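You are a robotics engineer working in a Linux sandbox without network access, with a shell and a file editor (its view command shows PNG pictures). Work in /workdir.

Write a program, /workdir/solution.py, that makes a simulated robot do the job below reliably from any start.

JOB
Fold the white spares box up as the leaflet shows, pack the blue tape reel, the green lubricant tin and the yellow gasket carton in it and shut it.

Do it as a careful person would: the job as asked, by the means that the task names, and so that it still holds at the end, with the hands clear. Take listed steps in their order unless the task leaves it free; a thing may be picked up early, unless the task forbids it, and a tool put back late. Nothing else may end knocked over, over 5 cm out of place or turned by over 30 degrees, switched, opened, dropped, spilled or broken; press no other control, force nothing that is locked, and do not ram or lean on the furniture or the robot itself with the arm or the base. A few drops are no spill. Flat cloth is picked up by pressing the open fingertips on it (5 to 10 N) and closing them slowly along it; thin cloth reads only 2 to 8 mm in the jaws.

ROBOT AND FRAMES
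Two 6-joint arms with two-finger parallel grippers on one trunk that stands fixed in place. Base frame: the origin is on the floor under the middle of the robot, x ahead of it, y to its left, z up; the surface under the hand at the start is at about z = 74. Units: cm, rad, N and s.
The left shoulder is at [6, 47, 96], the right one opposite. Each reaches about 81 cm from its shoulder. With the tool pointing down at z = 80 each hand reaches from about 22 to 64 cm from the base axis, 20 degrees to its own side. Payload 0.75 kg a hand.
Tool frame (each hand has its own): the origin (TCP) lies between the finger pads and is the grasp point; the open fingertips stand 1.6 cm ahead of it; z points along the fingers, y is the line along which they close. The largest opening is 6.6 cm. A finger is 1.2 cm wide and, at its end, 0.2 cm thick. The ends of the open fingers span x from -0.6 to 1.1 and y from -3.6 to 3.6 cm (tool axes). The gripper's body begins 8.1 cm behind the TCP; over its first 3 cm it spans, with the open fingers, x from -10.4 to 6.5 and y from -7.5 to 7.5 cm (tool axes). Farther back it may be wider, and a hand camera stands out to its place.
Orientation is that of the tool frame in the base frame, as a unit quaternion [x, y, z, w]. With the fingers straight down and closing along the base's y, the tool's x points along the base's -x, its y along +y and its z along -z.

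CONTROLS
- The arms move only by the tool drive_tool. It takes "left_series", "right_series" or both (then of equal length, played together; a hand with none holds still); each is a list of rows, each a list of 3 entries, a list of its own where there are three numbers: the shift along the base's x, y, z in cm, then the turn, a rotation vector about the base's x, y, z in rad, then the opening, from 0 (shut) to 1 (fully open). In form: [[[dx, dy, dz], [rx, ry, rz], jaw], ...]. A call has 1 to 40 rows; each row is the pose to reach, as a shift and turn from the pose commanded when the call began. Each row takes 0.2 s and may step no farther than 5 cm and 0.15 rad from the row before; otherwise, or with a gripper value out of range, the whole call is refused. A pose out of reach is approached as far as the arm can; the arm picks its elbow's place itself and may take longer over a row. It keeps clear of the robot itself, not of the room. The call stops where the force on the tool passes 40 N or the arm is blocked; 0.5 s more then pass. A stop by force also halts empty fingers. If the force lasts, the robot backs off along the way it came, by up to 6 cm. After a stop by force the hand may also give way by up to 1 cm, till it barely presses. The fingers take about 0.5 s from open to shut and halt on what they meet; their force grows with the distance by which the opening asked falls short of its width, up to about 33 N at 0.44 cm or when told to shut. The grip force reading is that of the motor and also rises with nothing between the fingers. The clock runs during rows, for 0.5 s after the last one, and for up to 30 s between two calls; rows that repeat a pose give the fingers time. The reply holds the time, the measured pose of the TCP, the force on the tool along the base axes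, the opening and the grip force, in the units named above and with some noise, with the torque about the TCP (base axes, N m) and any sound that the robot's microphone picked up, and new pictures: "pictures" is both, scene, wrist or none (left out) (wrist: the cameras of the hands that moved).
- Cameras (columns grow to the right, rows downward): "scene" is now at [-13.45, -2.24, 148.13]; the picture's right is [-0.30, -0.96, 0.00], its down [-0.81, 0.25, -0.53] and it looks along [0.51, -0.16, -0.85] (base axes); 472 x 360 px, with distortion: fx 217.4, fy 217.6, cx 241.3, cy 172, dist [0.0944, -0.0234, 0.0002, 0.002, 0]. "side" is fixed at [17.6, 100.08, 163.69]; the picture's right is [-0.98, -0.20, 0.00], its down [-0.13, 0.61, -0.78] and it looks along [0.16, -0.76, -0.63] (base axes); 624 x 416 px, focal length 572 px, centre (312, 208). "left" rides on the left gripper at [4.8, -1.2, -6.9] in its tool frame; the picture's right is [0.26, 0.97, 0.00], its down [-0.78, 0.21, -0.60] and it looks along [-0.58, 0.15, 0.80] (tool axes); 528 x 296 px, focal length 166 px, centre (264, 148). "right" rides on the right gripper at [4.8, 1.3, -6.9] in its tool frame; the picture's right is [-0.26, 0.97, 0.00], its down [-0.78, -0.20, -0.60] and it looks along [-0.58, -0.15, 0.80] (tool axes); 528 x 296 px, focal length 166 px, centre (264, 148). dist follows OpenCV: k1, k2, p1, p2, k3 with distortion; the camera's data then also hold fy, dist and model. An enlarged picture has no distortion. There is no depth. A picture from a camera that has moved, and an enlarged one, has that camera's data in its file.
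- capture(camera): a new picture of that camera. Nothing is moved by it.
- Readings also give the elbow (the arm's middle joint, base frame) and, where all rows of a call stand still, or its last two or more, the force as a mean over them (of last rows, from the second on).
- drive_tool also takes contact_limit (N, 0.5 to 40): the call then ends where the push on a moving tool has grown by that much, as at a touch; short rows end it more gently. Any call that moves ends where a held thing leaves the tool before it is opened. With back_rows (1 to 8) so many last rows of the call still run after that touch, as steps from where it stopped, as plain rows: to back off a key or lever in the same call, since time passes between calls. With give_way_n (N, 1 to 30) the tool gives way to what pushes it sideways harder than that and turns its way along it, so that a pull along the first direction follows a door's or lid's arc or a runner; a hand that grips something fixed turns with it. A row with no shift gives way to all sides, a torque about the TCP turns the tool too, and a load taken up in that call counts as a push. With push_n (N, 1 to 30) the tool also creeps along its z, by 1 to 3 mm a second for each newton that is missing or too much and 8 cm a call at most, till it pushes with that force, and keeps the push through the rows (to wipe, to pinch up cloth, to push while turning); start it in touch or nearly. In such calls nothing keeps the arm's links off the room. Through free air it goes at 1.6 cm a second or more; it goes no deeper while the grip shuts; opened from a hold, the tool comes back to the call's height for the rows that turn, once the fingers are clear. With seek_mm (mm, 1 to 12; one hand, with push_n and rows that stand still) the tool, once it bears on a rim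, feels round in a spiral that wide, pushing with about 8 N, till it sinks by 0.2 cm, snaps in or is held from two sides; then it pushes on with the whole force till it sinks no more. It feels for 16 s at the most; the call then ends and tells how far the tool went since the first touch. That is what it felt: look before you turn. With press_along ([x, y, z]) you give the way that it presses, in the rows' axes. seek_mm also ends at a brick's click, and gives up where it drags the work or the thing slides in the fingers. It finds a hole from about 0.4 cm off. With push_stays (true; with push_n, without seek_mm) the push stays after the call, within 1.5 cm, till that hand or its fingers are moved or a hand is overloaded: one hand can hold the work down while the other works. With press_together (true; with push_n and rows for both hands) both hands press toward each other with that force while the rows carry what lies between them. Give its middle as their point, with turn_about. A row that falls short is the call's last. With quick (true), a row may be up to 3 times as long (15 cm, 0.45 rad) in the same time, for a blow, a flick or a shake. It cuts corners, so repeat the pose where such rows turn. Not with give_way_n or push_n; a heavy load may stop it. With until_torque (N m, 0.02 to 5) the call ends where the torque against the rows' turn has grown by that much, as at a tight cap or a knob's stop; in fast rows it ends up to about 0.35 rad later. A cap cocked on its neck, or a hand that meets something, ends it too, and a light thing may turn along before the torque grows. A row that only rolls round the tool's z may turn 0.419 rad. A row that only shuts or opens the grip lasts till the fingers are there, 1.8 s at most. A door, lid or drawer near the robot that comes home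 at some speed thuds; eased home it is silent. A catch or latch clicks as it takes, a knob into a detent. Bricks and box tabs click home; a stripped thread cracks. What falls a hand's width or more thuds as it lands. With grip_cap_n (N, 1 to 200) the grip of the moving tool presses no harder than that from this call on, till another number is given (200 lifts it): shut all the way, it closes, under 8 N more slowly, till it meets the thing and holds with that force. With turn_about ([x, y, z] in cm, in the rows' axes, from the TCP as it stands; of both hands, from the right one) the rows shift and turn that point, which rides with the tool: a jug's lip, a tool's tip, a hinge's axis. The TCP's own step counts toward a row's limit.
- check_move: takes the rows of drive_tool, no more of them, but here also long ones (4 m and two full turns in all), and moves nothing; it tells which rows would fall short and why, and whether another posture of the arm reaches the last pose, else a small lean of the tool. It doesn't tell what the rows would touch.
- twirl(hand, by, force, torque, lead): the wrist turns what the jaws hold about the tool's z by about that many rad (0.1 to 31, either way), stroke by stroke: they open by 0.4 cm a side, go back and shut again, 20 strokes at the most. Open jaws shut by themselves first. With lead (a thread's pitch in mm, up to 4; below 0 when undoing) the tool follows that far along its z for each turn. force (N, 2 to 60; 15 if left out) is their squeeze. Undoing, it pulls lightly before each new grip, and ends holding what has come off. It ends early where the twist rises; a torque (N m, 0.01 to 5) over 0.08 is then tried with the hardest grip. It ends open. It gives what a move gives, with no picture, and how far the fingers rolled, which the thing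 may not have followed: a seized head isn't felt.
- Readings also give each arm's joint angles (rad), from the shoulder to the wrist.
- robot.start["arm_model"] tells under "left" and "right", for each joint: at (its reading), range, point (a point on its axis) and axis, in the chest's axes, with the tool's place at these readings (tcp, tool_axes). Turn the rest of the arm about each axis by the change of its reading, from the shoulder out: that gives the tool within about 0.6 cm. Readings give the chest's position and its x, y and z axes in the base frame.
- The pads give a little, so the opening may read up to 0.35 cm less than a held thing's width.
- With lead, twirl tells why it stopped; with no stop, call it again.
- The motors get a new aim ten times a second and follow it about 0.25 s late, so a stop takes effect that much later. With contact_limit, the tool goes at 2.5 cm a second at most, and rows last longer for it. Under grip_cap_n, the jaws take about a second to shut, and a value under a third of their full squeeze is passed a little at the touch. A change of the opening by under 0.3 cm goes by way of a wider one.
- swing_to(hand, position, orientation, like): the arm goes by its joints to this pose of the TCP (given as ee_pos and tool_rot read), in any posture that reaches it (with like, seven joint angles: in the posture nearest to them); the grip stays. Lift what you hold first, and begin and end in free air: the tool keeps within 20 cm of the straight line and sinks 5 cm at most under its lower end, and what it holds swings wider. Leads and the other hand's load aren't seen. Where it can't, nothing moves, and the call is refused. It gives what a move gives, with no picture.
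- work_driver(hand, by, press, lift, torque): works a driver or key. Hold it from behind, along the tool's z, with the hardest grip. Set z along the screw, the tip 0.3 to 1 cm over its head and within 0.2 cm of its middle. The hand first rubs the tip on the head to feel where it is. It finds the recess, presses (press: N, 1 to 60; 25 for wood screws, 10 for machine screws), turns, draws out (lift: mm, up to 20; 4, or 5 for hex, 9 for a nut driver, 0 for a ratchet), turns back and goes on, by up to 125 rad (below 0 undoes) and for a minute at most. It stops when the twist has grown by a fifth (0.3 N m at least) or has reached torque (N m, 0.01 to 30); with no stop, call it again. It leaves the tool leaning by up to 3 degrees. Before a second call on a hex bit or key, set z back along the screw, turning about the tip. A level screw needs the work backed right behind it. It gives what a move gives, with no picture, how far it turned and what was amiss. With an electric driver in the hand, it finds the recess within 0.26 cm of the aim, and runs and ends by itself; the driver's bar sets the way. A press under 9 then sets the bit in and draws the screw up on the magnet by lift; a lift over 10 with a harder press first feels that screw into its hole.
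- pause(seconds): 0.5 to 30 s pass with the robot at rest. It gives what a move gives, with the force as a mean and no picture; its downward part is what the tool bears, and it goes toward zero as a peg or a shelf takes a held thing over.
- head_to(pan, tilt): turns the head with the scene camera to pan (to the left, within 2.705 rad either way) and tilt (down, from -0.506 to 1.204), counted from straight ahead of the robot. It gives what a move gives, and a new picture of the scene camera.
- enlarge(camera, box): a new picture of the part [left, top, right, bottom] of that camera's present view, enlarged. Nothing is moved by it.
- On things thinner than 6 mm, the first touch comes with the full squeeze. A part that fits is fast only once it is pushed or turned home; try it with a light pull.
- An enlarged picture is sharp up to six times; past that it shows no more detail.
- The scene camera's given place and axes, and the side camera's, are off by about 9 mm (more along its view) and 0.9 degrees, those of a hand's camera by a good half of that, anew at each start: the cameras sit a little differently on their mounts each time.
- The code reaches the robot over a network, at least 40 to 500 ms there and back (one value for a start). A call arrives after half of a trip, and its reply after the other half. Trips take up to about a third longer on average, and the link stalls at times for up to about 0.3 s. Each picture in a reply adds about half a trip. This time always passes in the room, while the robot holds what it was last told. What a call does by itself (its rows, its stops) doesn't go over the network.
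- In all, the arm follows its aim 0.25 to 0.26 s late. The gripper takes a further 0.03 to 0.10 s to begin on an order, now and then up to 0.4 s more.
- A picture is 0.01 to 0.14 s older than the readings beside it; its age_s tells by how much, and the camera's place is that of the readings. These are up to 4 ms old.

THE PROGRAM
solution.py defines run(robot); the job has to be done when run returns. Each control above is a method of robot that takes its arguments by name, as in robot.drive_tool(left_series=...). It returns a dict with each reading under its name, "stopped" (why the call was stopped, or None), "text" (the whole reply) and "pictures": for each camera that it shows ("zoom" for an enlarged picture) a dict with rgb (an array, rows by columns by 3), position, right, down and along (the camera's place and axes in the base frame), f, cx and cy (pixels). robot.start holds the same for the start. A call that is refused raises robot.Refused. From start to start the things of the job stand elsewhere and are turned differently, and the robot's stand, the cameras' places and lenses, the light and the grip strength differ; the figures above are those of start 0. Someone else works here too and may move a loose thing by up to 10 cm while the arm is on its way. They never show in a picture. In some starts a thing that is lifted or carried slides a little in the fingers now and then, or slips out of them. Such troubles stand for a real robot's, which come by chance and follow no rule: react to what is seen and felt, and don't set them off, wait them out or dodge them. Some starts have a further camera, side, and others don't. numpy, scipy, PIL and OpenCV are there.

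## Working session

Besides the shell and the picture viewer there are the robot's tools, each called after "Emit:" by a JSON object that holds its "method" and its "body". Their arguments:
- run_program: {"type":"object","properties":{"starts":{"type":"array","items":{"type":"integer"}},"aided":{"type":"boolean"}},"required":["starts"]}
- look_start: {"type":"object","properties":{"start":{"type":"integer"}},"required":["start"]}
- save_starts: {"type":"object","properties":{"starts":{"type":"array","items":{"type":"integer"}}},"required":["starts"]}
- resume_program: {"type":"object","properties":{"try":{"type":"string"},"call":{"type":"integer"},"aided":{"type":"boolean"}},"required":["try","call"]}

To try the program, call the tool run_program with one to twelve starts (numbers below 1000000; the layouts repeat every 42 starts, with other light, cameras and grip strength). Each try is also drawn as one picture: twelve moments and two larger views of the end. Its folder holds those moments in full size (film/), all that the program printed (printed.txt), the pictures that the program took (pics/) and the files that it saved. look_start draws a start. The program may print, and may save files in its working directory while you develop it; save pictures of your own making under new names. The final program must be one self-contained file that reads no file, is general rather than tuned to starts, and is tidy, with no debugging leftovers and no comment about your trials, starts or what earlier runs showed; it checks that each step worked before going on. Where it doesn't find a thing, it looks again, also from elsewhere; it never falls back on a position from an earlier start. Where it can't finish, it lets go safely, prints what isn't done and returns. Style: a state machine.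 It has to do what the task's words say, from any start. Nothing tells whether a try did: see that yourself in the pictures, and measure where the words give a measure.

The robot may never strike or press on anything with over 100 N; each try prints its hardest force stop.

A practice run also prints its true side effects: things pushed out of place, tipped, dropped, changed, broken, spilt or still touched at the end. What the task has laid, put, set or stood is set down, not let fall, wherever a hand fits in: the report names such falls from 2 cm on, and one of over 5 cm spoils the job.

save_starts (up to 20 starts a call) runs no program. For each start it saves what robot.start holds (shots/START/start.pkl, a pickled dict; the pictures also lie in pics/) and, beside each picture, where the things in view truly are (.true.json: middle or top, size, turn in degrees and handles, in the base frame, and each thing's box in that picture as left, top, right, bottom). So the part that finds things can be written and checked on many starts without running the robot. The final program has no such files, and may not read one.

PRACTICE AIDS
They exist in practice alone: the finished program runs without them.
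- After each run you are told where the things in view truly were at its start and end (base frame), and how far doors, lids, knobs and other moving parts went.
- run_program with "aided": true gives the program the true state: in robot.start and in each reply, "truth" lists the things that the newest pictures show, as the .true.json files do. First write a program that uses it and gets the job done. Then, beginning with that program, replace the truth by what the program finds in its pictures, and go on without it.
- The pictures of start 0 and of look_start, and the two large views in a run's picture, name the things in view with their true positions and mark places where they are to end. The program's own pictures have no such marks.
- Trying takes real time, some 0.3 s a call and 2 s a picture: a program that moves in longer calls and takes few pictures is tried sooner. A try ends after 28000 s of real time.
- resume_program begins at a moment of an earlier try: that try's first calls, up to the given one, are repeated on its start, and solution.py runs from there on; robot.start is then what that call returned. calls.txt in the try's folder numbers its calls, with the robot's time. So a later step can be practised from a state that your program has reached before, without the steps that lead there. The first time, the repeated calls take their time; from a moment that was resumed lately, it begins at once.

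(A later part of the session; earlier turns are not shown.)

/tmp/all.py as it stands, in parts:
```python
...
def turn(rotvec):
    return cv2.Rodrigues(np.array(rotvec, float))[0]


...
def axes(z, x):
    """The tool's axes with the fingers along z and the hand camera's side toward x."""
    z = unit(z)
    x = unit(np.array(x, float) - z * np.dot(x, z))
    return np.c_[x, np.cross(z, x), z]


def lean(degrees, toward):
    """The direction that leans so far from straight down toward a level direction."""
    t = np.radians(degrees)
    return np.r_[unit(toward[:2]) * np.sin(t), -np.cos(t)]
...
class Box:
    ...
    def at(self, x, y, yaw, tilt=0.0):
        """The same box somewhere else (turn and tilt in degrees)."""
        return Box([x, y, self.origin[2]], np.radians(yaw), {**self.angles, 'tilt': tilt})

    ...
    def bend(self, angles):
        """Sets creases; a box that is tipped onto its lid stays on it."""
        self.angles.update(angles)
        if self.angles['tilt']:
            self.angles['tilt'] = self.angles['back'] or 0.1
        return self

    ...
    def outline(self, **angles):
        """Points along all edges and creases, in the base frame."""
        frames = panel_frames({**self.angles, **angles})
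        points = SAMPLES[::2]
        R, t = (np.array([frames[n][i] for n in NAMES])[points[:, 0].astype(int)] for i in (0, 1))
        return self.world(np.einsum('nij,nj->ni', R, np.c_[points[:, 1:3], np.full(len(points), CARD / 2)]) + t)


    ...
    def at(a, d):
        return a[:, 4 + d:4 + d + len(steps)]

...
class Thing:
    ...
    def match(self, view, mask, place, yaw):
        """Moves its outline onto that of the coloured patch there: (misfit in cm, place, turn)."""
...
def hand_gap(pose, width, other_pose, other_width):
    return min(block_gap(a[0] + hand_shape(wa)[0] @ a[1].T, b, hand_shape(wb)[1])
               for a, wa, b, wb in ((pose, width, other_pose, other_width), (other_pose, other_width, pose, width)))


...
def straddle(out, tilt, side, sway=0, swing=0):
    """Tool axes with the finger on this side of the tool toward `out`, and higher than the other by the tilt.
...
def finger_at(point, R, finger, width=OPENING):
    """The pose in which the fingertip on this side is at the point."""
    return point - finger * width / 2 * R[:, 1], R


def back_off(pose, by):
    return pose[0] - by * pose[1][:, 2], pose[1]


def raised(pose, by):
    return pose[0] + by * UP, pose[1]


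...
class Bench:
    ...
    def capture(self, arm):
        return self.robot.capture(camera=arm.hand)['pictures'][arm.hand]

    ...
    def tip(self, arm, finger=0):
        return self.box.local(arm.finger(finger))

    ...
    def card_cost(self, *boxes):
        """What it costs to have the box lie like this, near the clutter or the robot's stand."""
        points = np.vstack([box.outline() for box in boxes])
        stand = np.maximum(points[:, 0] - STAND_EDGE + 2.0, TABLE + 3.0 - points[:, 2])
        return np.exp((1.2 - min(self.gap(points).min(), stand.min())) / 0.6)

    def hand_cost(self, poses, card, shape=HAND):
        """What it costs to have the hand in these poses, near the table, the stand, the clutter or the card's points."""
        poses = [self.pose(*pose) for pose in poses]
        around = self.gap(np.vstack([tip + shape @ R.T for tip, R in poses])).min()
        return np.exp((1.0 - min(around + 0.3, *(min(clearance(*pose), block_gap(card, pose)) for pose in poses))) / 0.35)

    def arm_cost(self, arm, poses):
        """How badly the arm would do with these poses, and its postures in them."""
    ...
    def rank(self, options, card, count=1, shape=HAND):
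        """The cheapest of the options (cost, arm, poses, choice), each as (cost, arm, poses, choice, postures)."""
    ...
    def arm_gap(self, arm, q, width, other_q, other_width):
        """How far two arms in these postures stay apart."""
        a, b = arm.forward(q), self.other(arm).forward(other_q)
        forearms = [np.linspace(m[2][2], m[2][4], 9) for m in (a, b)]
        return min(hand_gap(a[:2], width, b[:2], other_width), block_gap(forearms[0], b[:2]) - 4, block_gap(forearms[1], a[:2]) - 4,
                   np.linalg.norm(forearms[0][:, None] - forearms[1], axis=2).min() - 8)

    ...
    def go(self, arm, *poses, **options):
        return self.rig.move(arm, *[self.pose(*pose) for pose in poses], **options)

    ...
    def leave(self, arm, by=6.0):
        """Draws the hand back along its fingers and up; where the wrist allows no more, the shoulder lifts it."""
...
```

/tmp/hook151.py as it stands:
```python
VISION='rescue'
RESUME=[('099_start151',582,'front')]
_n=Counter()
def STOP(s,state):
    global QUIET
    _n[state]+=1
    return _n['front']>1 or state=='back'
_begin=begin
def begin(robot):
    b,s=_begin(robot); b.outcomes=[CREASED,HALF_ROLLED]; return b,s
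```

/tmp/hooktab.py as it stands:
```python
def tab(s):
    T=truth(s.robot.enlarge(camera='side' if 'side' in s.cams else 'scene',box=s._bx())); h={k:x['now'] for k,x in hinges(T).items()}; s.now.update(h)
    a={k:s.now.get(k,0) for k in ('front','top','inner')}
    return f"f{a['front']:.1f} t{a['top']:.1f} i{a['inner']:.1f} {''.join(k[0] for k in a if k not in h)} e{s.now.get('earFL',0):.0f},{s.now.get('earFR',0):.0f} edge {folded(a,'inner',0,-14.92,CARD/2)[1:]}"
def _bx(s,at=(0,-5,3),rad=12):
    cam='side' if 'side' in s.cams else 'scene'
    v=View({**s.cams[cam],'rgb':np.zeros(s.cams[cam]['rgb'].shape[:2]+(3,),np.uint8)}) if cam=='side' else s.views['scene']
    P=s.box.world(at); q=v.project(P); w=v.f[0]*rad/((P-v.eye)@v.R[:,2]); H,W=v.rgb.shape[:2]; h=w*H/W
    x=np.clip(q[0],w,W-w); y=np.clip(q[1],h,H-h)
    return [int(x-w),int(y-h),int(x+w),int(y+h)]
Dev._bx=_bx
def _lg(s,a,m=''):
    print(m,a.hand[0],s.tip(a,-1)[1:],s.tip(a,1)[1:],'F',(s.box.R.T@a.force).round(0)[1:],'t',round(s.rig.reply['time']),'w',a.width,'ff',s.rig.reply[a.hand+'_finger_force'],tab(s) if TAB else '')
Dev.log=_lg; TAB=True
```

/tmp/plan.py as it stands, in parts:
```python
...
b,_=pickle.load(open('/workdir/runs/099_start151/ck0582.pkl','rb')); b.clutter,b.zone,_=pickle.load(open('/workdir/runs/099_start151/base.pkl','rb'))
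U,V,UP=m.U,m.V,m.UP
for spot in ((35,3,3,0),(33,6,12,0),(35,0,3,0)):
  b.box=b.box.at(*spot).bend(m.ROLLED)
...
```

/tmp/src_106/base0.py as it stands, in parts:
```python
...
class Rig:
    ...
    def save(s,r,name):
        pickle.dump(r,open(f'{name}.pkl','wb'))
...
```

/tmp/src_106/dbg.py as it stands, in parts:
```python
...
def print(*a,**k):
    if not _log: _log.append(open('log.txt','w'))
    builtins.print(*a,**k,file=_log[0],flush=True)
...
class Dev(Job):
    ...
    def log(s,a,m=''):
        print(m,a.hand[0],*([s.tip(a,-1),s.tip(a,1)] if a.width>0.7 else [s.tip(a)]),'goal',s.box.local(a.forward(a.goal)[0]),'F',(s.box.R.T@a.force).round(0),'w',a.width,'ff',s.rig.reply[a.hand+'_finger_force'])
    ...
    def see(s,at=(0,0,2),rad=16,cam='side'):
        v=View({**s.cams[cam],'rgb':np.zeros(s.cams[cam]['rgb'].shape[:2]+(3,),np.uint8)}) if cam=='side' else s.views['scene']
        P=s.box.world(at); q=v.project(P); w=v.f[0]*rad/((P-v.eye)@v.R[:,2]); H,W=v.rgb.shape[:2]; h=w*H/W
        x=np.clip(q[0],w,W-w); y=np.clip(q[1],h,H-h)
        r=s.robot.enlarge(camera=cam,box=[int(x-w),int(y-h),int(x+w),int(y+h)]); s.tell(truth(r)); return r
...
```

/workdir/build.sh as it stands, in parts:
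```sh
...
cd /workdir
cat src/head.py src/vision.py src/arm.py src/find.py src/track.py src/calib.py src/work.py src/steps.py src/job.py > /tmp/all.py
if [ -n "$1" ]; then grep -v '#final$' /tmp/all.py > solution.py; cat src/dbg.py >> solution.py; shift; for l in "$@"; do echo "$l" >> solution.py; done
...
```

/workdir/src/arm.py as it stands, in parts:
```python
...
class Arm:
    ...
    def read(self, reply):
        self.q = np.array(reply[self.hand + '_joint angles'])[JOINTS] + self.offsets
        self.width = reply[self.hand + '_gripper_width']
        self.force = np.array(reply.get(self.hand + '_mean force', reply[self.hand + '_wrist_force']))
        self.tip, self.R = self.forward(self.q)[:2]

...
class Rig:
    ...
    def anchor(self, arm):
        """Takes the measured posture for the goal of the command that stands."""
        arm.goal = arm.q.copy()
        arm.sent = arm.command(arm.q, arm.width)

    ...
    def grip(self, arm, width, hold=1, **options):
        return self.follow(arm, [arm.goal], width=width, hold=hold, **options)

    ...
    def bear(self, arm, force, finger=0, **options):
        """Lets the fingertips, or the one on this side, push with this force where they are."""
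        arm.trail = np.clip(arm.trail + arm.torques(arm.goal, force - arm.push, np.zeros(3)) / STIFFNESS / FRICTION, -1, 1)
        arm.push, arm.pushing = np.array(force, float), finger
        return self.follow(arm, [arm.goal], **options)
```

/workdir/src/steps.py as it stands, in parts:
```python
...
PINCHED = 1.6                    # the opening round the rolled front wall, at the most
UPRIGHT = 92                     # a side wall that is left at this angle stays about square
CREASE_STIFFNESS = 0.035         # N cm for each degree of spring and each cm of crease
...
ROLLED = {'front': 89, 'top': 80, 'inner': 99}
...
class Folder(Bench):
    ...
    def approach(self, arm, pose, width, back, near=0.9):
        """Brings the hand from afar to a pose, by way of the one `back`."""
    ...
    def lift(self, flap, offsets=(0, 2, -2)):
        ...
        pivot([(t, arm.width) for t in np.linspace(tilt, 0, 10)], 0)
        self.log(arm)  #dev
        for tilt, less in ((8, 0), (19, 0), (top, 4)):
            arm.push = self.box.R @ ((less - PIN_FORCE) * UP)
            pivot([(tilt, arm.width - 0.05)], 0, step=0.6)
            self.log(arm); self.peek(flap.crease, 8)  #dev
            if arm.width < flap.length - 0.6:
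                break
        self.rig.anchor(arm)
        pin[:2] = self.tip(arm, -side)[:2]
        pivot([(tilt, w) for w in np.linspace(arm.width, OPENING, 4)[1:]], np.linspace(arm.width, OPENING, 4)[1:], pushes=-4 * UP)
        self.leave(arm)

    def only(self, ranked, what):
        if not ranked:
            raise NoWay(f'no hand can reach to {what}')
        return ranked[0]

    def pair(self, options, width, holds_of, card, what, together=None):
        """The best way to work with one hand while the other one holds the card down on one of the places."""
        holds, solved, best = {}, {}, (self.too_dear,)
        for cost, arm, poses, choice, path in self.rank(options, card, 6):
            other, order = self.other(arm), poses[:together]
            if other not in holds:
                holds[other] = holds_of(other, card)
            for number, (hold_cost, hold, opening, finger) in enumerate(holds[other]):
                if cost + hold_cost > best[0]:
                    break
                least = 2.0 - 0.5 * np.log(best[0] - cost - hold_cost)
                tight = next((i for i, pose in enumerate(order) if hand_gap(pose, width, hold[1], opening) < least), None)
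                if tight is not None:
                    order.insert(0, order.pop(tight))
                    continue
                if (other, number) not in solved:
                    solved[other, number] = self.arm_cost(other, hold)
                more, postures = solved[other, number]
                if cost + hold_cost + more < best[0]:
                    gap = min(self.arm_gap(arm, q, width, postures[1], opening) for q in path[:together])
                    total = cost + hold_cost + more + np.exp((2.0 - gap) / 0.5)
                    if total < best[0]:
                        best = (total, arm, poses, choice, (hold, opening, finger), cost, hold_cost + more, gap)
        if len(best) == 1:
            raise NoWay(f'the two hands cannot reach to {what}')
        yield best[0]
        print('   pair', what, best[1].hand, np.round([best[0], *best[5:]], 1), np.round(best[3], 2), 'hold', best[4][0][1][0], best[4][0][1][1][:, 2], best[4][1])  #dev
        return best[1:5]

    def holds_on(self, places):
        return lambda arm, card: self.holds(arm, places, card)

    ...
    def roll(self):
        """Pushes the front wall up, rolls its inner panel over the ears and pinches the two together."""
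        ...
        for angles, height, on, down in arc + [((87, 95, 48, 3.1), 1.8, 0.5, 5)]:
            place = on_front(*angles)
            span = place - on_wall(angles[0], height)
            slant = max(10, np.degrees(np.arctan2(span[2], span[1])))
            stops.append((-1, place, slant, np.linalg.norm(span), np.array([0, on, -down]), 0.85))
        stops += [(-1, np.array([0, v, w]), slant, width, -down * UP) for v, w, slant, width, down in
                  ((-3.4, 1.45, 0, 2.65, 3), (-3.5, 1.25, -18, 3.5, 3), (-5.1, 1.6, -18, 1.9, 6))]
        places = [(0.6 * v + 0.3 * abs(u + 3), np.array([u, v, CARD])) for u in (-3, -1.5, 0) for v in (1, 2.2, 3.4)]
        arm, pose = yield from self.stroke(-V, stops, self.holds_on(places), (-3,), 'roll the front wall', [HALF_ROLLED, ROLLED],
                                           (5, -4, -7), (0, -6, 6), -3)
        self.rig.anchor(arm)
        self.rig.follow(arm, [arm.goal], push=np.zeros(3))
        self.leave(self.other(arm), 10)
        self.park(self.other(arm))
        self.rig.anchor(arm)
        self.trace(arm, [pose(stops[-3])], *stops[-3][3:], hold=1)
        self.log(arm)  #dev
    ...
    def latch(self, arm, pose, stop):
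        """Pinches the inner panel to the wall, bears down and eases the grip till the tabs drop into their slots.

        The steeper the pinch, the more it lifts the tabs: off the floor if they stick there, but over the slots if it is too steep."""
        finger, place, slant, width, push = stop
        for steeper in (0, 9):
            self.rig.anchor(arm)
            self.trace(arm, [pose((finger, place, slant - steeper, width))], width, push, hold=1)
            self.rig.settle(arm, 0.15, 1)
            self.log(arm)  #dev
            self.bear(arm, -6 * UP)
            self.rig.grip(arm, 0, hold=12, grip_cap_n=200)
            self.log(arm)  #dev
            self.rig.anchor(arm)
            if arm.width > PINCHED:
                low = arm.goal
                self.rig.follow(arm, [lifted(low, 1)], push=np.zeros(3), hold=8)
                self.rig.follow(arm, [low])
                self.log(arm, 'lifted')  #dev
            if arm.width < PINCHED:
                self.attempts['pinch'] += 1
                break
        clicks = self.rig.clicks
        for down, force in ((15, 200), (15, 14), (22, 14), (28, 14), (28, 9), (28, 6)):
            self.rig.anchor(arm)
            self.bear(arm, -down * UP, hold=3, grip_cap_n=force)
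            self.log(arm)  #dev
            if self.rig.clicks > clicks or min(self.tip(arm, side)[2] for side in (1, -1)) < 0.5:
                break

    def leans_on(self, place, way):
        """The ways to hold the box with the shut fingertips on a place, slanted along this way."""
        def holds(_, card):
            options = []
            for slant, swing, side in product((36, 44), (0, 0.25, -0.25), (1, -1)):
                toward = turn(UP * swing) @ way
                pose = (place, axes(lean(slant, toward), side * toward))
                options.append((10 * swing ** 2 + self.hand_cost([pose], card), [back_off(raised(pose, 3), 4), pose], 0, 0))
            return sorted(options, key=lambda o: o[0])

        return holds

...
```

Emit:
{"method": "resume_program", "body": {"try": "098_start151", "call": 688, "aided": true}}

```text
start 151: the program ran to its end; ended at 1773 s after 49 calls; force stops 0; side effects: none; picture: runs/107_start151/film.png
truly, at the start (base frame, cm): white spares box middle [36.2, 18.1, 74.1], turned -112.0 degrees; blue tape reel middle [44.2, -8.9, 74.8], turned -171.0 degrees; white spares box inside top [36.3, 18.1, 74.3], turned -112.0 degrees; green lubricant tin middle [33.4, -4.2, 74.9], turned -162.0 degrees; yellow gasket carton middle [55.0, -3.4, 74.9], turned 163.0 degrees; white spares box front wall middle [28.7, 21.1, 74.1], turned to -0.0 degrees (shut 90.0, open 0.0); white spares box right side middle [32.0, 7.6, 74.1], turned to 0.0 degrees (shut 90.0, open 0.0); white spares box wall top middle [26.3, 22.0, 74.1], turned to -0.0 degrees (shut 90.0, open 0.0); white spares box right front ear middle [24.3, 10.7, 74.1], turned to -0.0 degrees (shut 90.0, open 0.0); white spares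 box inner wall middle [24.1, 22.9, 74.1], turned to -0.0 degrees (shut 90.0, open 0.0); white spares box back wall middle [43.7, 15.2, 74.1], turned to -0.0 degrees (shut 90.0, open 0.0); white spares box right back ear middle [39.5, 4.7, 74.1], turned to 0.0 degrees (shut 90.0, open 0.0); black diffuser middle [32.3, -24.2, 75.2], turned -90.0 degrees; white spares box left side middle [40.3, 28.7, 74.1], turned to 0.0 degrees (shut 90.0, open 0.0); white spares box left front ear middle [32.6, 31.7, 74.1], turned to -0.0 degrees (shut 90.0, open 0.0); black diffuser middle [41.1, -24.2, 75.2], turned -90.0 degrees
truly, at the end (base frame, cm): white spares box middle [34.0, 5.0, 74.2], turned 4.0 degrees; blue tape reel middle [54.4, -17.7, 74.8], turned 176.0 degrees; white spares box inside top [33.9, 5.2, 74.3], turned 4.0 degrees; green lubricant tin middle [34.7, -40.2, 74.9], turned -164.0 degrees; yellow gasket carton middle [61.5, -40.7, 74.9], turned 72.0 degrees; clamp bridge middle [30.3, 45.0, 74.7], turned 0.0 degrees; clamp bridge middle [35.8, 45.0, 74.7], turned 0.0 degrees; cream impeller middle [32.3, -33.0, 75.0], turned -90.0 degrees; black diffuser middle [32.3, -24.2, 75.2], turned -90.0 degrees; black thumb knob middle [42.8, 41.8, 74.9], turned -90.0 degrees; cream impeller middle [41.1, -33.0, 75.0], turned -73.0 degrees; white spares box lid flap middle [32.5, 27.7, 74.1], turned to 0.0 degrees (shut 90.0, open 0.0); black diffuser middle [41.1, -24.2, 75.2], turned -90.0 degrees; black thumb knob middle [42.8, 48.2, 74.9], turned -90.0 degrees; blue valve cap middle [50.0, 41.8, 75.7], turned -90.0 degrees; white spares box lid middle [32.9, 20.6, 74.2], turned to 0.0 degrees (shut 90.0, open 0.0)
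truly, parts that move: white spares box front wall turns from 90 (shut) to 0 (open) degrees: -0 at the start, -0 to 90.7 on the way, 52.1 at the end; white spares box right side turns from 90 (shut) to 0 (open) degrees: 0 at the start, 0 to 91.7 on the way, 91.5 at the end; white spares box wall top turns from 90 (shut) to 0 (open) degrees: -0 at the start, -0 to 61.6 on the way, 45.5 at the end; white spares box right front ear turns from 90 (shut) to 0 (open) degrees: -0 at the start, -0 to 92.6 on the way, 89.2 at the end; white spares box inner wall turns from 90 (shut) to 0 (open) degrees: -0 at the start, -0 to 118.7 on the way, 67.8 at the end; white spares box back wall turns from 90 (shut) to 0 (open) degrees: -0 at the start, -0 to 5.8 on the way, -0 at the end; white spares box right back ear turns from 90 (shut) to 0 (open) degrees: 0 at the start, 0 to 85.1 on the way, 85.1 at the end; white spares box left side turns from 90 (shut) to 0 (open) degrees: 0 at the start, 0 to 91.7 on the way, 91.5 at the end
front real 90
```

```bash
cd /workdir; grep -v price $(ls -d runs/*_start151 | tail -1)/log.txt | cut -c1-200 | grep -v '^\[-[0-9]'
```

```text
resume ('099_start151', 582, 'front')
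   track 11 0 0.82
   see 590 ([34.8, 3.9, 74.1], 3.0, 0) 
   VISION err [ 0.1 -0.1  0.3  0. ] {} 3s
== front call 590 t 1683 real 7 spot [35.   4.2  3.8  0. ]
   pair roll the front wall right [10.8  4.1  5.1  1.8] [-3 -1  6] hold [-1.5   2.2   0.43] [-0.42 -0.52 -0.74] 3.0
 r [-6.62  2.56] [-3.11  1.43] F [-3.  1.] t 1745 w 3.69 ff 7.7 f85.2 t50.5 i94.5  e89,89 edge [-3.21  1.79]
 r [-5.21  1.79] [-4.14  1.46] F [-0.  6.] t 1751 w 1.12 ff 32.8 f90.6 t60.8 i118.7  e90,90 edge [-5.29  0.73]
 r [-5.04  1.42] [-3.93  1.11] F [ 2. 11.] t 1754 w 1.16 ff 32.7 f90.6 t61.3 i118.3  e90,90 edge [-5.3   0.72]
 r [-5.33  1.  ] [-4.    0.61] F [-0.  8.] t 1756 w 1.38 ff 14.8 f90.6 t61.5 i118.0  e90,90 edge [-5.29  0.72]
 r [-5.41  0.74] [-4.02  0.35] F [ 0. 14.] t 1758 w 1.44 ff 14.0 f90.6 t61.6 i117.9  e90,90 edge [-5.29  0.72]
   track 11 0 0.8
   see 631 ([34.0, 5.0, 74.2], 4.0, 0) earFR 89 earFL 89 front 52 top 46 inner 68
   VISION err [ 0.1 -0.   0.1  0. ] {'inner': -24, 'top': 24, 'earFL': -5, 'earFR': -5} 3s
== front call 631 t 1770 real 90 spot [34.2  5.4  4.1  0. ]
```

```bash
cd /workdir; cp /tmp/src_106/arm.py src/arm.py; python3 - <<'E'
s=open('src/steps.py').read()
old=s[s.index("        clicks = self.rig.clicks\n        for down, force"):s.index("    def leans_on")]
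new='''        self.rig.anchor(arm)
        self.bear(arm, -15 * UP, hold=2)
        self.log(arm)  #dev
        for force in (14, 9, 6):
            self.rig.grip(arm, 0, hold=3, grip_cap_n=force)
            self.log(arm)  #dev
            if self.rig.clicks > clicks or min(self.tip(arm, side)[2] for side in (1, -1)) < 0.7:
                break
        if self.rig.clicks == clicks and 1.0 < arm.width < PINCHED + 0.3:
            with suppress(Failed):
                self.press_beside(arm)

    def press_beside(self, arm):
        """Leans the hand that pinches the front wall aside, and presses the wall's top down with the other one."""
        other, R = self.other(arm), self.box.R.T @ arm.R
        self.box.origin += self.box.R @ V * (max(self.tip(arm, side)[1] for side in (1, -1)) + 5.1)
        self.box.bend(ROLLED)
        aside = (self.tip(arm) + 0.2 * UP, turn(-np.sign(R[1, 1]) * R[:, 1] * (0.5 - np.arcsin(R[0, 2]))) @ R)
        options = []
        for slant, swing, side in product((25, 35, 45), (0, 0.35, -0.35, 0.7, -0.7, 1, -1), (1, -1)):
            toward = turn(UP * swing) @ -U
            pose = (np.array([7.4, -5.45, 5.0]), axes(lean(slant, toward), side * np.cross(UP, toward)))
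            cost = (slant / 30) ** 2 + 3 * swing ** 2 + np.exp((2.0 - hand_gap(pose, 0, aside, arm.width)) / 0.5)
            options.append((cost, other, [back_off(raised(pose, 2), 4), pose], None))
        poses = self.only(self.rank(options, self.box.outline()), 'press the front wall home')[2]
        print('   beside', poses[1][1][:, 2], self.box.origin - self.off)  #dev
        self.rig.anchor(arm)
        self.go(arm, aside, push=-5 * UP, grip_cap_n=9)
        self.log(arm); self.see((0, -5, 3), 14, 'scene')  #dev
        self.approach(other, poses[1], 0, poses[0])
        clicks = self.rig.clicks
        for force in (10, 17, 24):
            self.rig.anchor(other)
            self.bear(other, -force * UP, hold=3)
            self.log(other)  #dev
            if self.rig.clicks > clicks:
                break
        self.leave(other)

'''
s=s.replace(old,new).replace('''        finger, place, slant, width, push = stop
        for steeper''','''        finger, place, slant, width, push = stop
        clicks = self.rig.clicks
        for steeper''')
open('src/steps.py','w').write(s)
E
sed -i "s/_n\['front'\]>1/_n['front']>2/" /tmp/hook151.py
./build.sh dev "$(cat /tmp/hook151.py /tmp/hooktab.py)"
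python3 - <<'E'
s=open('/tmp/plan.py').read(); s=s[:s.index('for spot')]
s+='''
for spot in ((35,3,3,0),(33,6,12,0),(35,0,3,0),(37,2,-3,0),(32,9,10,0)):
  b.box=b.box.at(*spot).bend(m.ROLLED)
  pin=m.finger_at(np.array([-3,-5.15,1.3]),m.straddle(-V,18,-1,6),1,1.4); R=pin[1]
  aside=(pin[0],m.turn(-np.sign(R[1, 1]) * R[:, 1] * (0.5 - np.arcsin(R[0, 2]))) @ R)
  c0,q=b.arm_cost(b.right,[aside]); options=[]
  for slant, swing, side in product((25, 35, 45), (0, 0.35, -0.35, 0.7, -0.7, 1, -1), (1, -1)):
    toward = m.turn(UP * swing) @ -U
    pose = (np.array([7.4, -5.45, 5.0]), m.axes(m.lean(slant, toward), side * np.cross(UP, toward)))
    cost = (slant / 30) ** 2 + 3 * swing ** 2 + np.exp((2.0 - m.hand_gap(pose, 0, aside, 1.4)) / 0.5)
    options.append((cost, b.left, [m.back_off(m.raised(pose, 2), 4), pose], (slant,swing,side)))
  print(spot,aside[1][:,2].round(2),round(c0,1),round(b.hand_cost([aside],b.box.outline()),1),[(round(r[0],1),r[3],round(b.arm_gap(b.left,r[4][1],0,q[0],1.4),1)) for r in b.rank(options,b.box.outline(),2)])
'''
open('/tmp/plan2.py','w').write(s)
E
OMP_NUM_THREADS=1 python3 /tmp/plan2.py | sed 's/np.float64//g'
```

```text
(35, 3, 3, 0) [ 0.48 -0.27 -0.83] 0.2 221.6 [((5.9), (35, 1, -1), (2.2)), ((6.2), (45, 1, -1), (3.4))]
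(33, 6, 12, 0) [ 0.48 -0.27 -0.83] 0.2 15640.3 [((2.5), (25, 0.7, -1), (2.9)), ((3.1), (35, 0.7, -1), (4.3))]
(35, 0, 3, 0) [ 0.48 -0.27 -0.83] 0.1 221.6 []
(37, 2, -3, 0) [ 0.48 -0.27 -0.83] 0.2 10.3 []
(32, 9, 10, 0) [ 0.48 -0.27 -0.83] 0.3 26116.7 [((1.6), (25, 0.35, -1), (3.4)), ((2.4), (25, 0.7, -1), (2.9))]
```

```bash
cd /workdir; grep -n "STAND_EDGE" -B1 -A6 src/arm.py src/vision.py src/find.py src/calib.py | cut -c1-190 | head -50; python3 - <<'E'
s=open('/tmp/plan.py').read(); s=s[:s.index('for spot')]
s+='''
b.box.bend(m.HALF_ROLLED)
def f(spot):
  b.box=b.box.at(*spot).bend(m.HALF_ROLLED); card=b.box.outline(**m.ROLLED)
  try: r=next(b.roll())
  except m.Failed: r=99
  options=[]
  for lean in (6,14,22,30):
    aside=m.finger_at(np.array([-3,-5.15,1.3]),m.straddle(-V,18,-1,lean),1,1.4); c0=b.hand_cost([aside],card)+b.arm_cost(b.right,[aside])[0]
    for slant, swing, side in product((25, 35, 45,55), (0, 0.35, 0.7, 1, 1.25), (1, -1)):
      toward = m.turn(UP * swing) @ -U
      pose = (np.array([7.4, -5.45, 5.0]), m.axes(m.lean(slant, toward), side * np.cross(UP, toward)))
      cost = c0+(slant / 40) ** 2 + 2 * swing ** 2 + np.exp((2.0 - m.hand_gap(pose, 0, aside, 1.4)) / 0.5)
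      options.append((cost, b.left, [m.back_off(m.raised(pose, 2), 4), pose], (lean,slant,swing,side)))
  return f"{spot[:3]} card {b.card_cost(b.box):.1f} roll {r:.1f} "+' '.join(f"{r[0]:.1f} {r[3]}" for r in b.rank(options,card,1))
from multiprocessing import Pool
with Pool(4) as p: print('\\n'.join(p.map(f,list(product((33,35,38),(2,6),(3,12,22),(0,))))))
'''
open('/tmp/plan2.py','w').write(s)
E
OMP_NUM_THREADS=1 python3 /tmp/plan2.py | sed 's/np.float64//g'
```

```text
src/find.py-4-MAP_X, MAP_Y, MAP_STEP = (5.0, 80.0), (-45.0, 65.0), 0.25
src/find.py:5:STAND_EDGE, STAND_TOP = 19.5, 85.5
src/find.py-6-
src/find.py-7-
src/find.py-8-def map_points(height):
src/find.py-9-    x, y = np.meshgrid(np.arange(*MAP_X, MAP_STEP), np.arange(*MAP_Y, MAP_STEP), indexing='ij')
src/find.py-10-    return np.dstack([x, y, np.full_like(x, height)])
src/find.py-11-
--
src/find.py-148-        light, red, yellow = (view.sample(image, px) for image in (view.light, *view.hues()))
src/find.py:149:        hidden = STAND_EDGE + (STAND_EDGE - view.eye[0]) * (STAND_TOP - TABLE) / (view.eye[2] - STAND_TOP)
src/find.py-150-        self.seen = view.inside(px) & (points[..., 0] > hidden)
src/find.py-151-        own = np.zeros(light.shape, np.uint8)
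src/find.py-152-        for solid in [box.world(np.c_[p[3], np.zeros(len(p[3]))]) for p in PANELS.values()] + [t.solid(t.place, t.yaw) for t in things]:
src/find.py-153-            cv2.fillConvexPoly(own, cv2.convexHull(np.round(map_cells(view.on_table(solid))[:, ::-1]).astype(np.int32)), 1)
src/find.py-154-        known = self.seen & ~morph(own, cv2.MORPH_DILATE, 2.2)
src/find.py-155-        wood = (red > 0.09) & (yellow > 0.03) & (yellow < 0.5)
--
src/calib.py-47-    p = np.vstack([tip + BODY @ R.T, tip - R[:, 2] * np.array([[0], [4], [7]])])
src/calib.py:48:    stand = np.maximum(p[:, 0] - STAND_EDGE, p[:, 2] - STAND_TOP)
src/calib.py-49-    return min(p[:len(BODY), 2].min() - TABLE - 2.0, stand.min())
src/calib.py-50-
src/calib.py-51-
src/calib.py-52-# ---------------------------------------------------------------- calibration
src/calib.py-53-def camera_on_fingers(arm, pic):
src/calib.py-54-    """How far the hand camera sits from its given place, told by the open fingertips' outline, and how well that fits."""
(33, 2, 3) card 0.1 roll 9.4 12.6 (14, 55, 1, -1)
(33, 2, 12) card 0.1 roll 8.4 11.6 (14, 55, 1, -1)
(33, 2, 22) card 0.1 roll 8.0 7.0 (14, 55, 0.7, -1)
(33, 6, 3) card 0.1 roll 10.9 12.5 (14, 55, 1, -1)
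(33, 6, 12) card 0.1 roll 8.2 9.7 (6, 55, 0.7, -1)
(33, 6, 22) card 0.1 roll 7.7 6.9 (14, 55, 0.7, -1)
(35, 2, 3) card 0.0 roll 8.9 7.4 (14, 55, 1, -1)
(35, 2, 12) card 0.1 roll 8.2 5.7 (14, 55, 1, -1)
(35, 2, 22) card 0.1 roll 7.6 4.2 (14, 55, 0.7, -1)
(35, 6, 3) card 0.0 roll 10.9 6.3 (14, 55, 1, -1)
(35, 6, 12) card 0.1 roll 8.1 5.7 (14, 55, 0.7, -1)
(35, 6, 22) card 0.1 roll 7.6 3.7 (14, 55, 0.7, -1)
(38, 2, 3) card 0.0 roll 10.1 7.8 (30, 45, 1.25, -1)
(38, 2, 12) card 0.0 roll 7.7 5.0 (30, 45, 1, -1)
(38, 2, 22) card 0.1 roll 7.4 3.9 (30, 35, 1, -1)
(38, 6, 3) card 0.0 roll 99.0 5.5 (30, 35, 1, -1)
(38, 6, 12) card 0.0 roll 10.0 4.0 (30, 35, 1, -1)
(38, 6, 22) card 0.1 roll 8.3 2.5 (30, 25, 0.7, -1)
```

```bash
cd /workdir; python3 - <<'E'
s=open('src/steps.py').read()
old=s[s.index("        self.box.bend(ROLLED)\n        aside ="):s.index("        print('   beside'")]
new='''        self.box.bend(ROLLED)
        options, card = [], self.box.outline()
        for sway in (0.1, 0.25, 0.38, 0.5):
            aside = (self.tip(arm) + 0.4 * sway * UP, turn(-np.sign(R[1, 1]) * R[:, 1] * (sway - np.arcsin(R[0, 2]))) @ R)
            awkward = self.hand_cost([aside], card) + self.arm_cost(arm, [aside])[0]
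            for slant, swing, side in product((25, 35, 45, 55), (0, 0.35, 0.7, 1.0, 1.25), (1, -1)):
                toward = turn(UP * swing) @ -U
                pose = (np.array([7.4, -5.45, 5.0]), axes(lean(slant, toward), side * np.cross(UP, toward)))
                cost = awkward + (slant / 40) ** 2 + 2 * swing ** 2 + np.exp((2.0 - hand_gap(pose, 0, aside, arm.width)) / 0.5)
                options.append((cost, other, [back_off(raised(pose, 1.5), 4), pose], aside))
        _, _, poses, aside, _ = self.only(self.rank(options, card), 'press the front wall home')
'''
open('src/steps.py','w').write(s.replace(old,new))
E
./build.sh dev "$(cat /tmp/hook151.py /tmp/hooktab.py)"
```

```text
(no output)
```

Emit:
{"method": "resume_program", "body": {"try": "098_start151", "call": 688, "aided": true}}

```text
start 151: the program ran to its end; ended at 1934 s after 135 calls; force stops 1, the hardest at 45 N; side effects: none; picture: runs/108_start151/film.png
truly, at the start (base frame, cm): white spares box middle [36.2, 18.1, 74.1], turned -112.0 degrees; blue tape reel middle [44.2, -8.9, 74.8], turned -171.0 degrees; white spares box inside top [36.3, 18.1, 74.3], turned -112.0 degrees; green lubricant tin middle [33.4, -4.2, 74.9], turned -162.0 degrees; yellow gasket carton middle [55.0, -3.4, 74.9], turned 163.0 degrees; white spares box front wall middle [28.7, 21.1, 74.1], turned to -0.0 degrees (shut 90.0, open 0.0); white spares box right side middle [32.0, 7.6, 74.1], turned to 0.0 degrees (shut 90.0, open 0.0); white spares box wall top middle [26.3, 22.0, 74.1], turned to -0.0 degrees (shut 90.0, open 0.0); white spares box right front ear middle [24.3, 10.7, 74.1], turned to -0.0 degrees (shut 90.0, open 0.0); white spares box inner wall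 middle [24.1, 22.9, 74.1], turned to -0.0 degrees (shut 90.0, open 0.0); white spares box back wall middle [43.7, 15.2, 74.1], turned to -0.0 degrees (shut 90.0, open 0.0); white spares box right back ear middle [39.5, 4.7, 74.1], turned to 0.0 degrees (shut 90.0, open 0.0); black diffuser middle [32.3, -24.2, 75.2], turned -90.0 degrees; white spares box left side middle [40.3, 28.7, 74.1], turned to 0.0 degrees (shut 90.0, open 0.0); white spares box left front ear middle [32.6, 31.7, 74.1], turned to -0.0 degrees (shut 90.0, open 0.0); black diffuser middle [41.1, -24.2, 75.2], turned -90.0 degrees
truly, at the end (base frame, cm): white spares box middle [32.9, 6.3, 74.1], turned 2.0 degrees; blue tape reel middle [54.4, -17.7, 74.8], turned 176.0 degrees; white spares box inside top [32.9, 6.5, 74.3], turned 2.0 degrees; green lubricant tin middle [34.7, -40.2, 74.9], turned -164.0 degrees; yellow gasket carton middle [61.5, -40.7, 74.9], turned 72.0 degrees; cream impeller middle [32.3, -33.0, 75.0], turned -90.0 degrees; clamp bridge middle [30.3, 45.0, 74.7], turned 0.0 degrees; clamp bridge middle [35.8, 45.0, 74.7], turned 0.0 degrees; black diffuser middle [32.3, -24.2, 75.2], turned -90.0 degrees; cream impeller middle [41.1, -33.0, 75.0], turned -73.0 degrees; black thumb knob middle [42.8, 41.8, 74.9], turned -90.0 degrees; white spares box lid flap middle [32.1, 29.0, 74.2], turned to 0.1 degrees (shut 90.0, open 0.0); black diffuser middle [41.1, -24.2, 75.2], turned -90.0 degrees; black thumb knob middle [42.8, 48.2, 74.9], turned -90.0 degrees; blue valve cap middle [50.0, 41.8, 75.7], turned -90.0 degrees; white spares box lid middle [32.4, 21.9, 74.2], turned to -0.0 degrees (shut 90.0, open 0.0)
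truly, parts that move: white spares box front wall turns from 90 (shut) to 0 (open) degrees: -0 at the start, -0 to 90.7 on the way, 52.2 at the end; white spares box right side turns from 90 (shut) to 0 (open) degrees: 0 at the start, 0 to 91.8 on the way, 91.7 at the end; white spares box wall top turns from 90 (shut) to 0 (open) degrees: -0 at the start, -0 to 68.6 on the way, 45.3 at the end; white spares box right front ear turns from 90 (shut) to 0 (open) degrees: -0 at the start, -0 to 91 on the way, 89.3 at the end; white spares box inner wall turns from 90 (shut) to 0 (open) degrees: -0 at the start, -0 to 120.9 on the way, 71.1 at the end; white spares box back wall turns from 90 (shut) to 0 (open) degrees: -0 at the start, -0 to 4.8 on the way, 0 at the end; white spares box right back ear turns from 90 (shut) to 0 (open) degrees: 0 at the start, 0 to 85.1 on the way, 85 at the end; white spares box left side turns from 90 (shut) to 0 (open) degrees: 0 at the start, 0 to 91.7 on the way, 91.7 at the end
front real 260
```

```bash
cd /workdir; grep -v price $(ls -d runs/*_start151 | tail -1)/log.txt | cut -c1-200 | grep -v '^\[-[0-9]'
```

```text
resume ('099_start151', 582, 'front')
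   track 11 0 0.82
   see 590 ([34.8, 3.9, 74.1], 3.0, 0) 
   VISION err [ 0.1 -0.1  0.3  0. ] {} 3s
== front call 590 t 1683 real 9 spot [35.   4.2  3.8  0. ]
   pair roll the front wall right [10.8  4.1  5.1  1.8] [-3 -1  6] hold [-1.5   2.2   0.43] [-0.42 -0.52 -0.74] 3.0
 r [-6.73  2.27] [-3.36  1.19] F [ 3. -0.] t 1753 w 3.54 ff 1.6 f86.5 t58.6 i92.9  e90,90 edge [-3.49  1.39]
 r [-5.67  1.67] [-4.36  1.26] F [-3.  5.] t 1759 w 1.38 ff 29.3 f90.6 t65.7 i114.1  e90,90 edge [-5.29  0.68]
 r [-5.41  1.4 ] [-4.09  1.01] F [-6. 11.] t 1762 w 1.38 ff 29.4 f90.6 t66.1 i113.8  e90,90 edge [-5.29  0.67]
 r [-5.47  1.14] [-4.05  0.73] F [ 3. 11.] t 1764 w 1.48 ff 17.0 f90.6 t66.9 i113.0  e90,90 edge [-5.29  0.66]
 r [-5.48  1.21] [-4.02  0.78] F [-3. 10.] t 1766 w 1.52 ff 11.5 f90.6 t67.3 i112.6  e90,90 edge [-5.29  0.66]
 r [-5.53  1.14] [-4.06  0.71] F [-4. 10.] t 1769 w 1.53 ff 8.1 f90.6 t67.9 i112.0  e90,90 edge [-5.29  0.65]
   beside [-0.44 -0.69 -0.57] [34.82  4.9  74.09]
 r [-6.56  1.77] [-5.1   1.33] F [8. 0.] t 1772 w 1.53 ff 7.7 f90.6 t68.3 i111.7  e90,90 edge [-5.29  0.65]
   see 635 ([33.7, 5.0, 74.9], 4.0, 4) earFR 90 earFL 90 front 91 top 68 inner 112
 l [-4.61  4.21] [-4.61  4.21] F [-2. 16.] t 1787 w 0.0 ff 25.7 f90.6 t68.6 i111.4  e90,90 edge [-5.29  0.64]
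 l [-4.59  4.29] [-4.59  4.29] F [-7. 27.] t 1790 w 0.0 ff 25.9 f90.6 t68.6 i111.4  e90,90 edge [-5.29  0.64]
 l [-4.48  4.17] [-4.48  4.17] F [-11.  38.] t 1792 w 0.0 ff 25.0 f90.6 t68.5 i111.5  e90,90 edge [-5.29  0.65]
   track 11 0 0.76
   see 657 ([33.9, 5.0, 74.1], 2.0, 0) front 52 top 46 inner 68
   VISION err [ 0.1 -0.1  0.2  0. ] {'inner': 17, 'top': -17, 'earFL': -5, 'earFR': -4} 3s
== front call 657 t 1814 real 136 spot [34.   5.3  2.5  0. ]
   pair roll the front wall right [11.1  4.5  5.2  1.8] [-3 -1  6] hold [-1.5   2.2   0.43] [-0.41 -0.53 -0.74] 3.0
 r [-6.57  1.51] [-3.6   1.51] F [-5.  3.] t 1878 w 2.97 ff 0.6 f86.9 t61.0 i93.0  e90,90 edge [-3.62  1.26]
 r [-6.76  2.27] [-3.26  1.12] F [-9.  1.] t 1884 w 3.69 ff 9.3 f85.3 t48.4 i96.8  e89,89 edge [-3.24  1.8 ]
 r [-5.35  1.59] [-4.15  1.22] F [-4.  6.] t 1890 w 1.25 ff 33.3 f90.7 t58.4 i120.9  e90,90 edge [-5.29  0.75]
 r [-5.14  1.38] [-3.93  1.03] F [ 2. 11.] t 1892 w 1.26 ff 33.2 f90.6 t59.3 i120.1  e90,90 edge [-5.29  0.74]
 r [-5.38  0.79] [-3.99  0.39] F [5. 8.] t 1894 w 1.45 ff 15.2 f90.6 t60.0 i119.4  e90,90 edge [-5.29  0.73]
   beside [-0.44 -0.69 -0.57] [33.94  6.1  74.09]
 r [-6.6   1.48] [-5.29  1.07] F [12. -2.] t 1897 w 1.37 ff 7.1 f90.6 t60.2 i119.2  e90,90 edge [-5.29  0.73]
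   see 699 ([32.8, 6.1, 74.7], 3.0, 4) front 91 top 60 inner 119 back 3
   travel via 1 0.7 0.4
 l [-4.63  4.31] [-4.62  4.3 ] F [-3. 17.] t 1908 w 0.01 ff 25.5 f90.6 t60.8 i118.7  e90,90 edge [-5.29  0.73]
 l [-4.52  4.19] [-4.51  4.18] F [-5. 30.] t 1910 w 0.01 ff 25.4 f90.6 t60.6 i118.8  e90,90 edge [-5.29  0.73]
   STOP 707 stopped in row 4 (left hand): the force on the tool passed its limit at 45 N (the readings are from after the 
 l [-4.58  4.34] [-4.57  4.33] F [-8. 39.] t 1912 w 0.01 ff 25.5 f90.6 t60.5 i118.9  e90,90 edge [-5.29  0.73]
   track 11 0 0.77
   see 717 ([32.9, 6.3, 74.1], 2.0, 0) front 52 top 45 inner 71 back 0
   VISION err [ 0.1 -0.1 -0.1  0. ] {'inner': 21, 'top': -22, 'earFL': -4, 'earFR': -4} 3s
== front call 717 t 1931 real 260 spot [33.1  6.6  2.2  0. ]
```

```bash
cd /workdir; ls -v runs/108_start151/pics/*.png | xargs -n1 basename | tr '\n' ' '; python3 - <<'E'
from PIL import Image, ImageDraw
import glob,re,os
fs=sorted(glob.glob('runs/108_start151/pics/*zoom.png'),key=lambda f:int(re.match(r'(\d+)',os.path.basename(f)).group(1)))
fs=fs[9:15]
M=Image.new('RGB',(624*3,416*2))
for i,f in enumerate(fs):
    im=Image.open(f).convert('RGB'); ImageDraw.Draw(im).text((5,5),os.path.basename(f),fill=(255,255,0)); M.paste(im,(i%3*624,i//3*416))
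M.save('/tmp/m.png')
E
```

```text
754_zoom.png 755_zoom.png 756_zoom.png 757_zoom.png 758_left.png 759_zoom.png 760_right.png 761_zoom.png 789_zoom.png 792_zoom.png 795_zoom.png 797_zoom.png 800_zoom.png 802_zoom.png 804_zoom.png 806_zoom.png 807_zoom.png 815_zoom.png 817_zoom.png 819_zoom.png 823_zoom.png 827_zoom.png 828_zoom.png 829_zoom.png 859_zoom.png 862_zoom.png 865_zoom.png 867_zoom.png 869_zoom.png 871_zoom.png 872_zoom.png 877_zoom.png 879_zoom.png 881_zoom.png 885_zoom.png 888_zoom.png 889_zoom.png 890_zoom.png 
```

View /tmp/m.png

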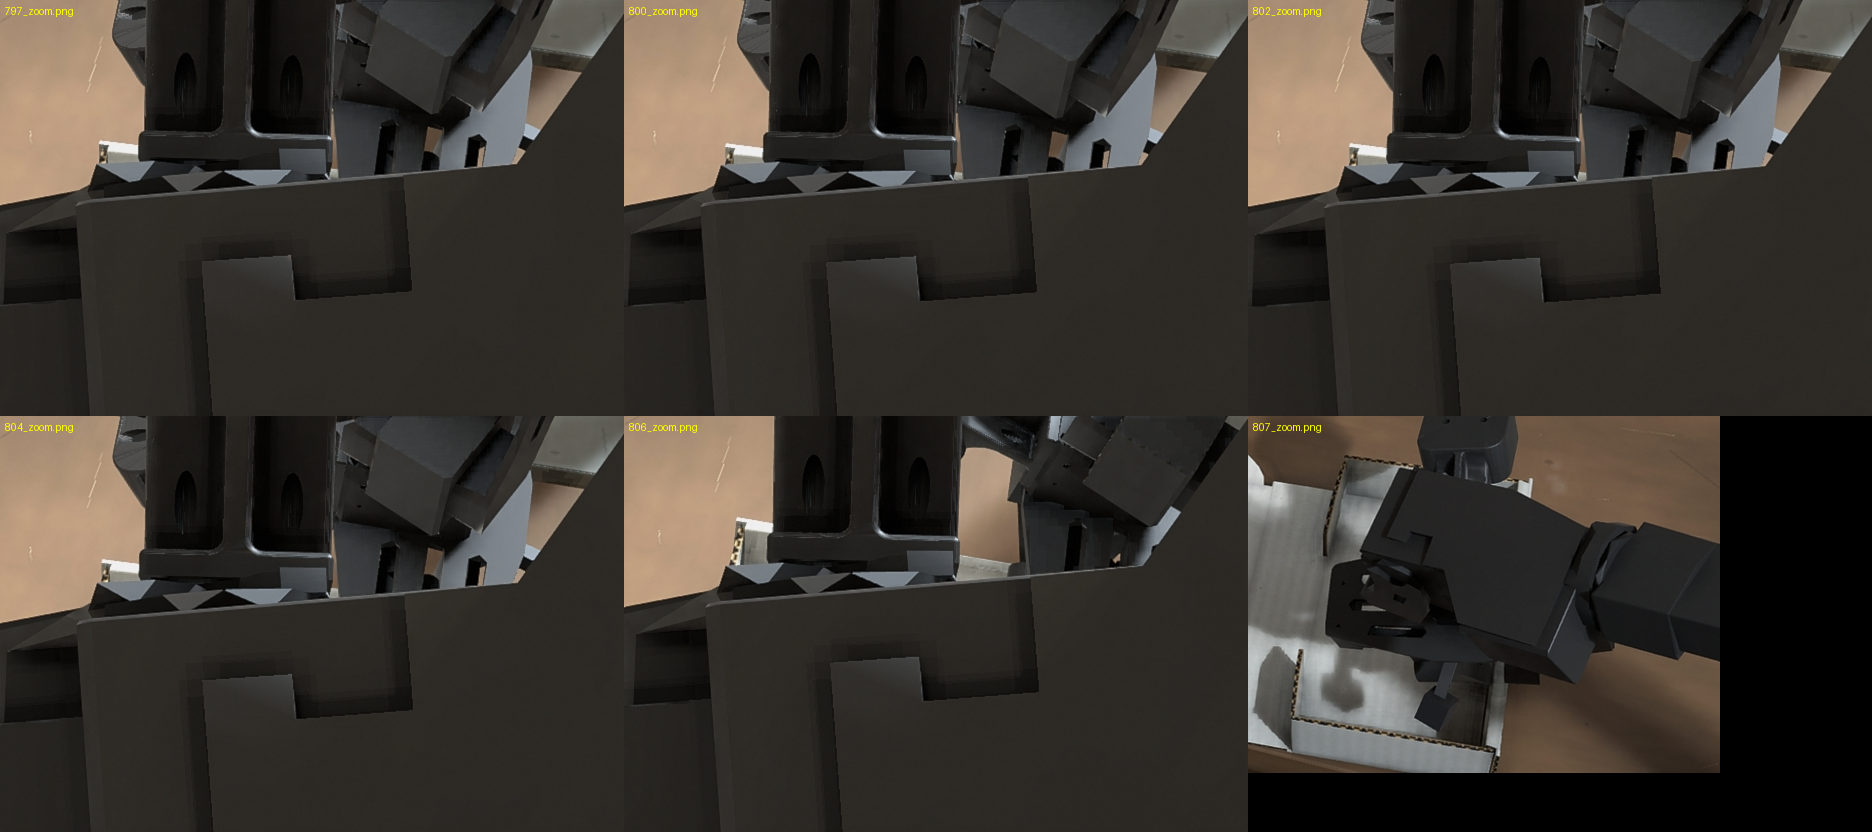

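```bash
cd /workdir; python3 - <<'E'
s=open('src/steps.py').read()
old=s[s.index("    def press_beside"):s.index("    def leans_on")]
new='''    def press_beside(self, arm):
        """Leans the hand that pinches the front wall aside, and presses the wall's top down with the other one."""
        def follow_pinch():
            inner = max((self.tip(arm, side) for side in (1, -1)), key=lambda tip: tip[1])
            self.box.origin[:2] += (self.box.R @ (inner - [PINCH_AT, -5.1, 0]))[:2]

        follow_pinch()
        other, R, options, card = self.other(arm), self.box.R.T @ arm.R, [], self.box.bend(ROLLED).outline()
        for sway in (0.1, 0.25, 0.38, 0.5):
            aside = (self.tip(arm), turn(-np.sign(R[1, 1]) * R[:, 1] * (sway - np.arcsin(R[0, 2]))) @ R)
            awkward = self.hand_cost([aside], card) + self.arm_cost(arm, [aside])[0]
            for slant, swing, side in product((25, 35, 45, 55), (0, 0.35, 0.7, 1.0, 1.25), (1, -1)):
                toward = turn(UP * swing) @ -U
                pose = (np.array([7.0, -5.6, 5.1]), axes(lean(slant, toward), side * np.cross(UP, toward)))
                cost = awkward + (slant / 40) ** 2 + 2 * swing ** 2 + np.exp((2.0 - hand_gap(pose, 0, aside, arm.width)) / 0.5)
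                options.append((cost, other, [back_off(raised(pose, 3), 2), pose], aside))
        _, _, poses, aside, _ = self.only(self.rank(options, card), 'press the front wall home')
        self.rig.anchor(arm)
        self.go(arm, aside, grip_cap_n=9)
        self.rig.anchor(arm)
        self.bear(arm, -15 * UP, hold=2)
        follow_pinch()
        print('   beside', poses[1][1][:, 2], self.box.origin - self.off)  #dev
        self.log(arm); self.see((0, -5, 3), 14, 'scene')  #dev
        self.approach(other, poses[1], 0, poses[0], near=1.5)
        self.log(other)  #dev
        clicks = self.rig.clicks
        for force in (6, 12, 18):
            self.rig.anchor(other)
            self.bear(other, -force * UP, hold=3)
            self.log(other)  #dev
            if self.rig.clicks > clicks:
                break
        self.capture(other)  #dev
        self.leave(other)

'''
s=s.replace(old,new).replace("self.holds_on(places), (-3,), 'roll","self.holds_on(places), (PINCH_AT,), 'roll").replace('''UPRIGHT = 92 ''','''PINCH_AT = -3.0                  # where along that wall it is pinched
UPRIGHT = 92 ''')
open('src/steps.py','w').write(s)
E
./build.sh dev "$(cat /tmp/hook151.py /tmp/hooktab.py)"
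```

```text
(no output)
```

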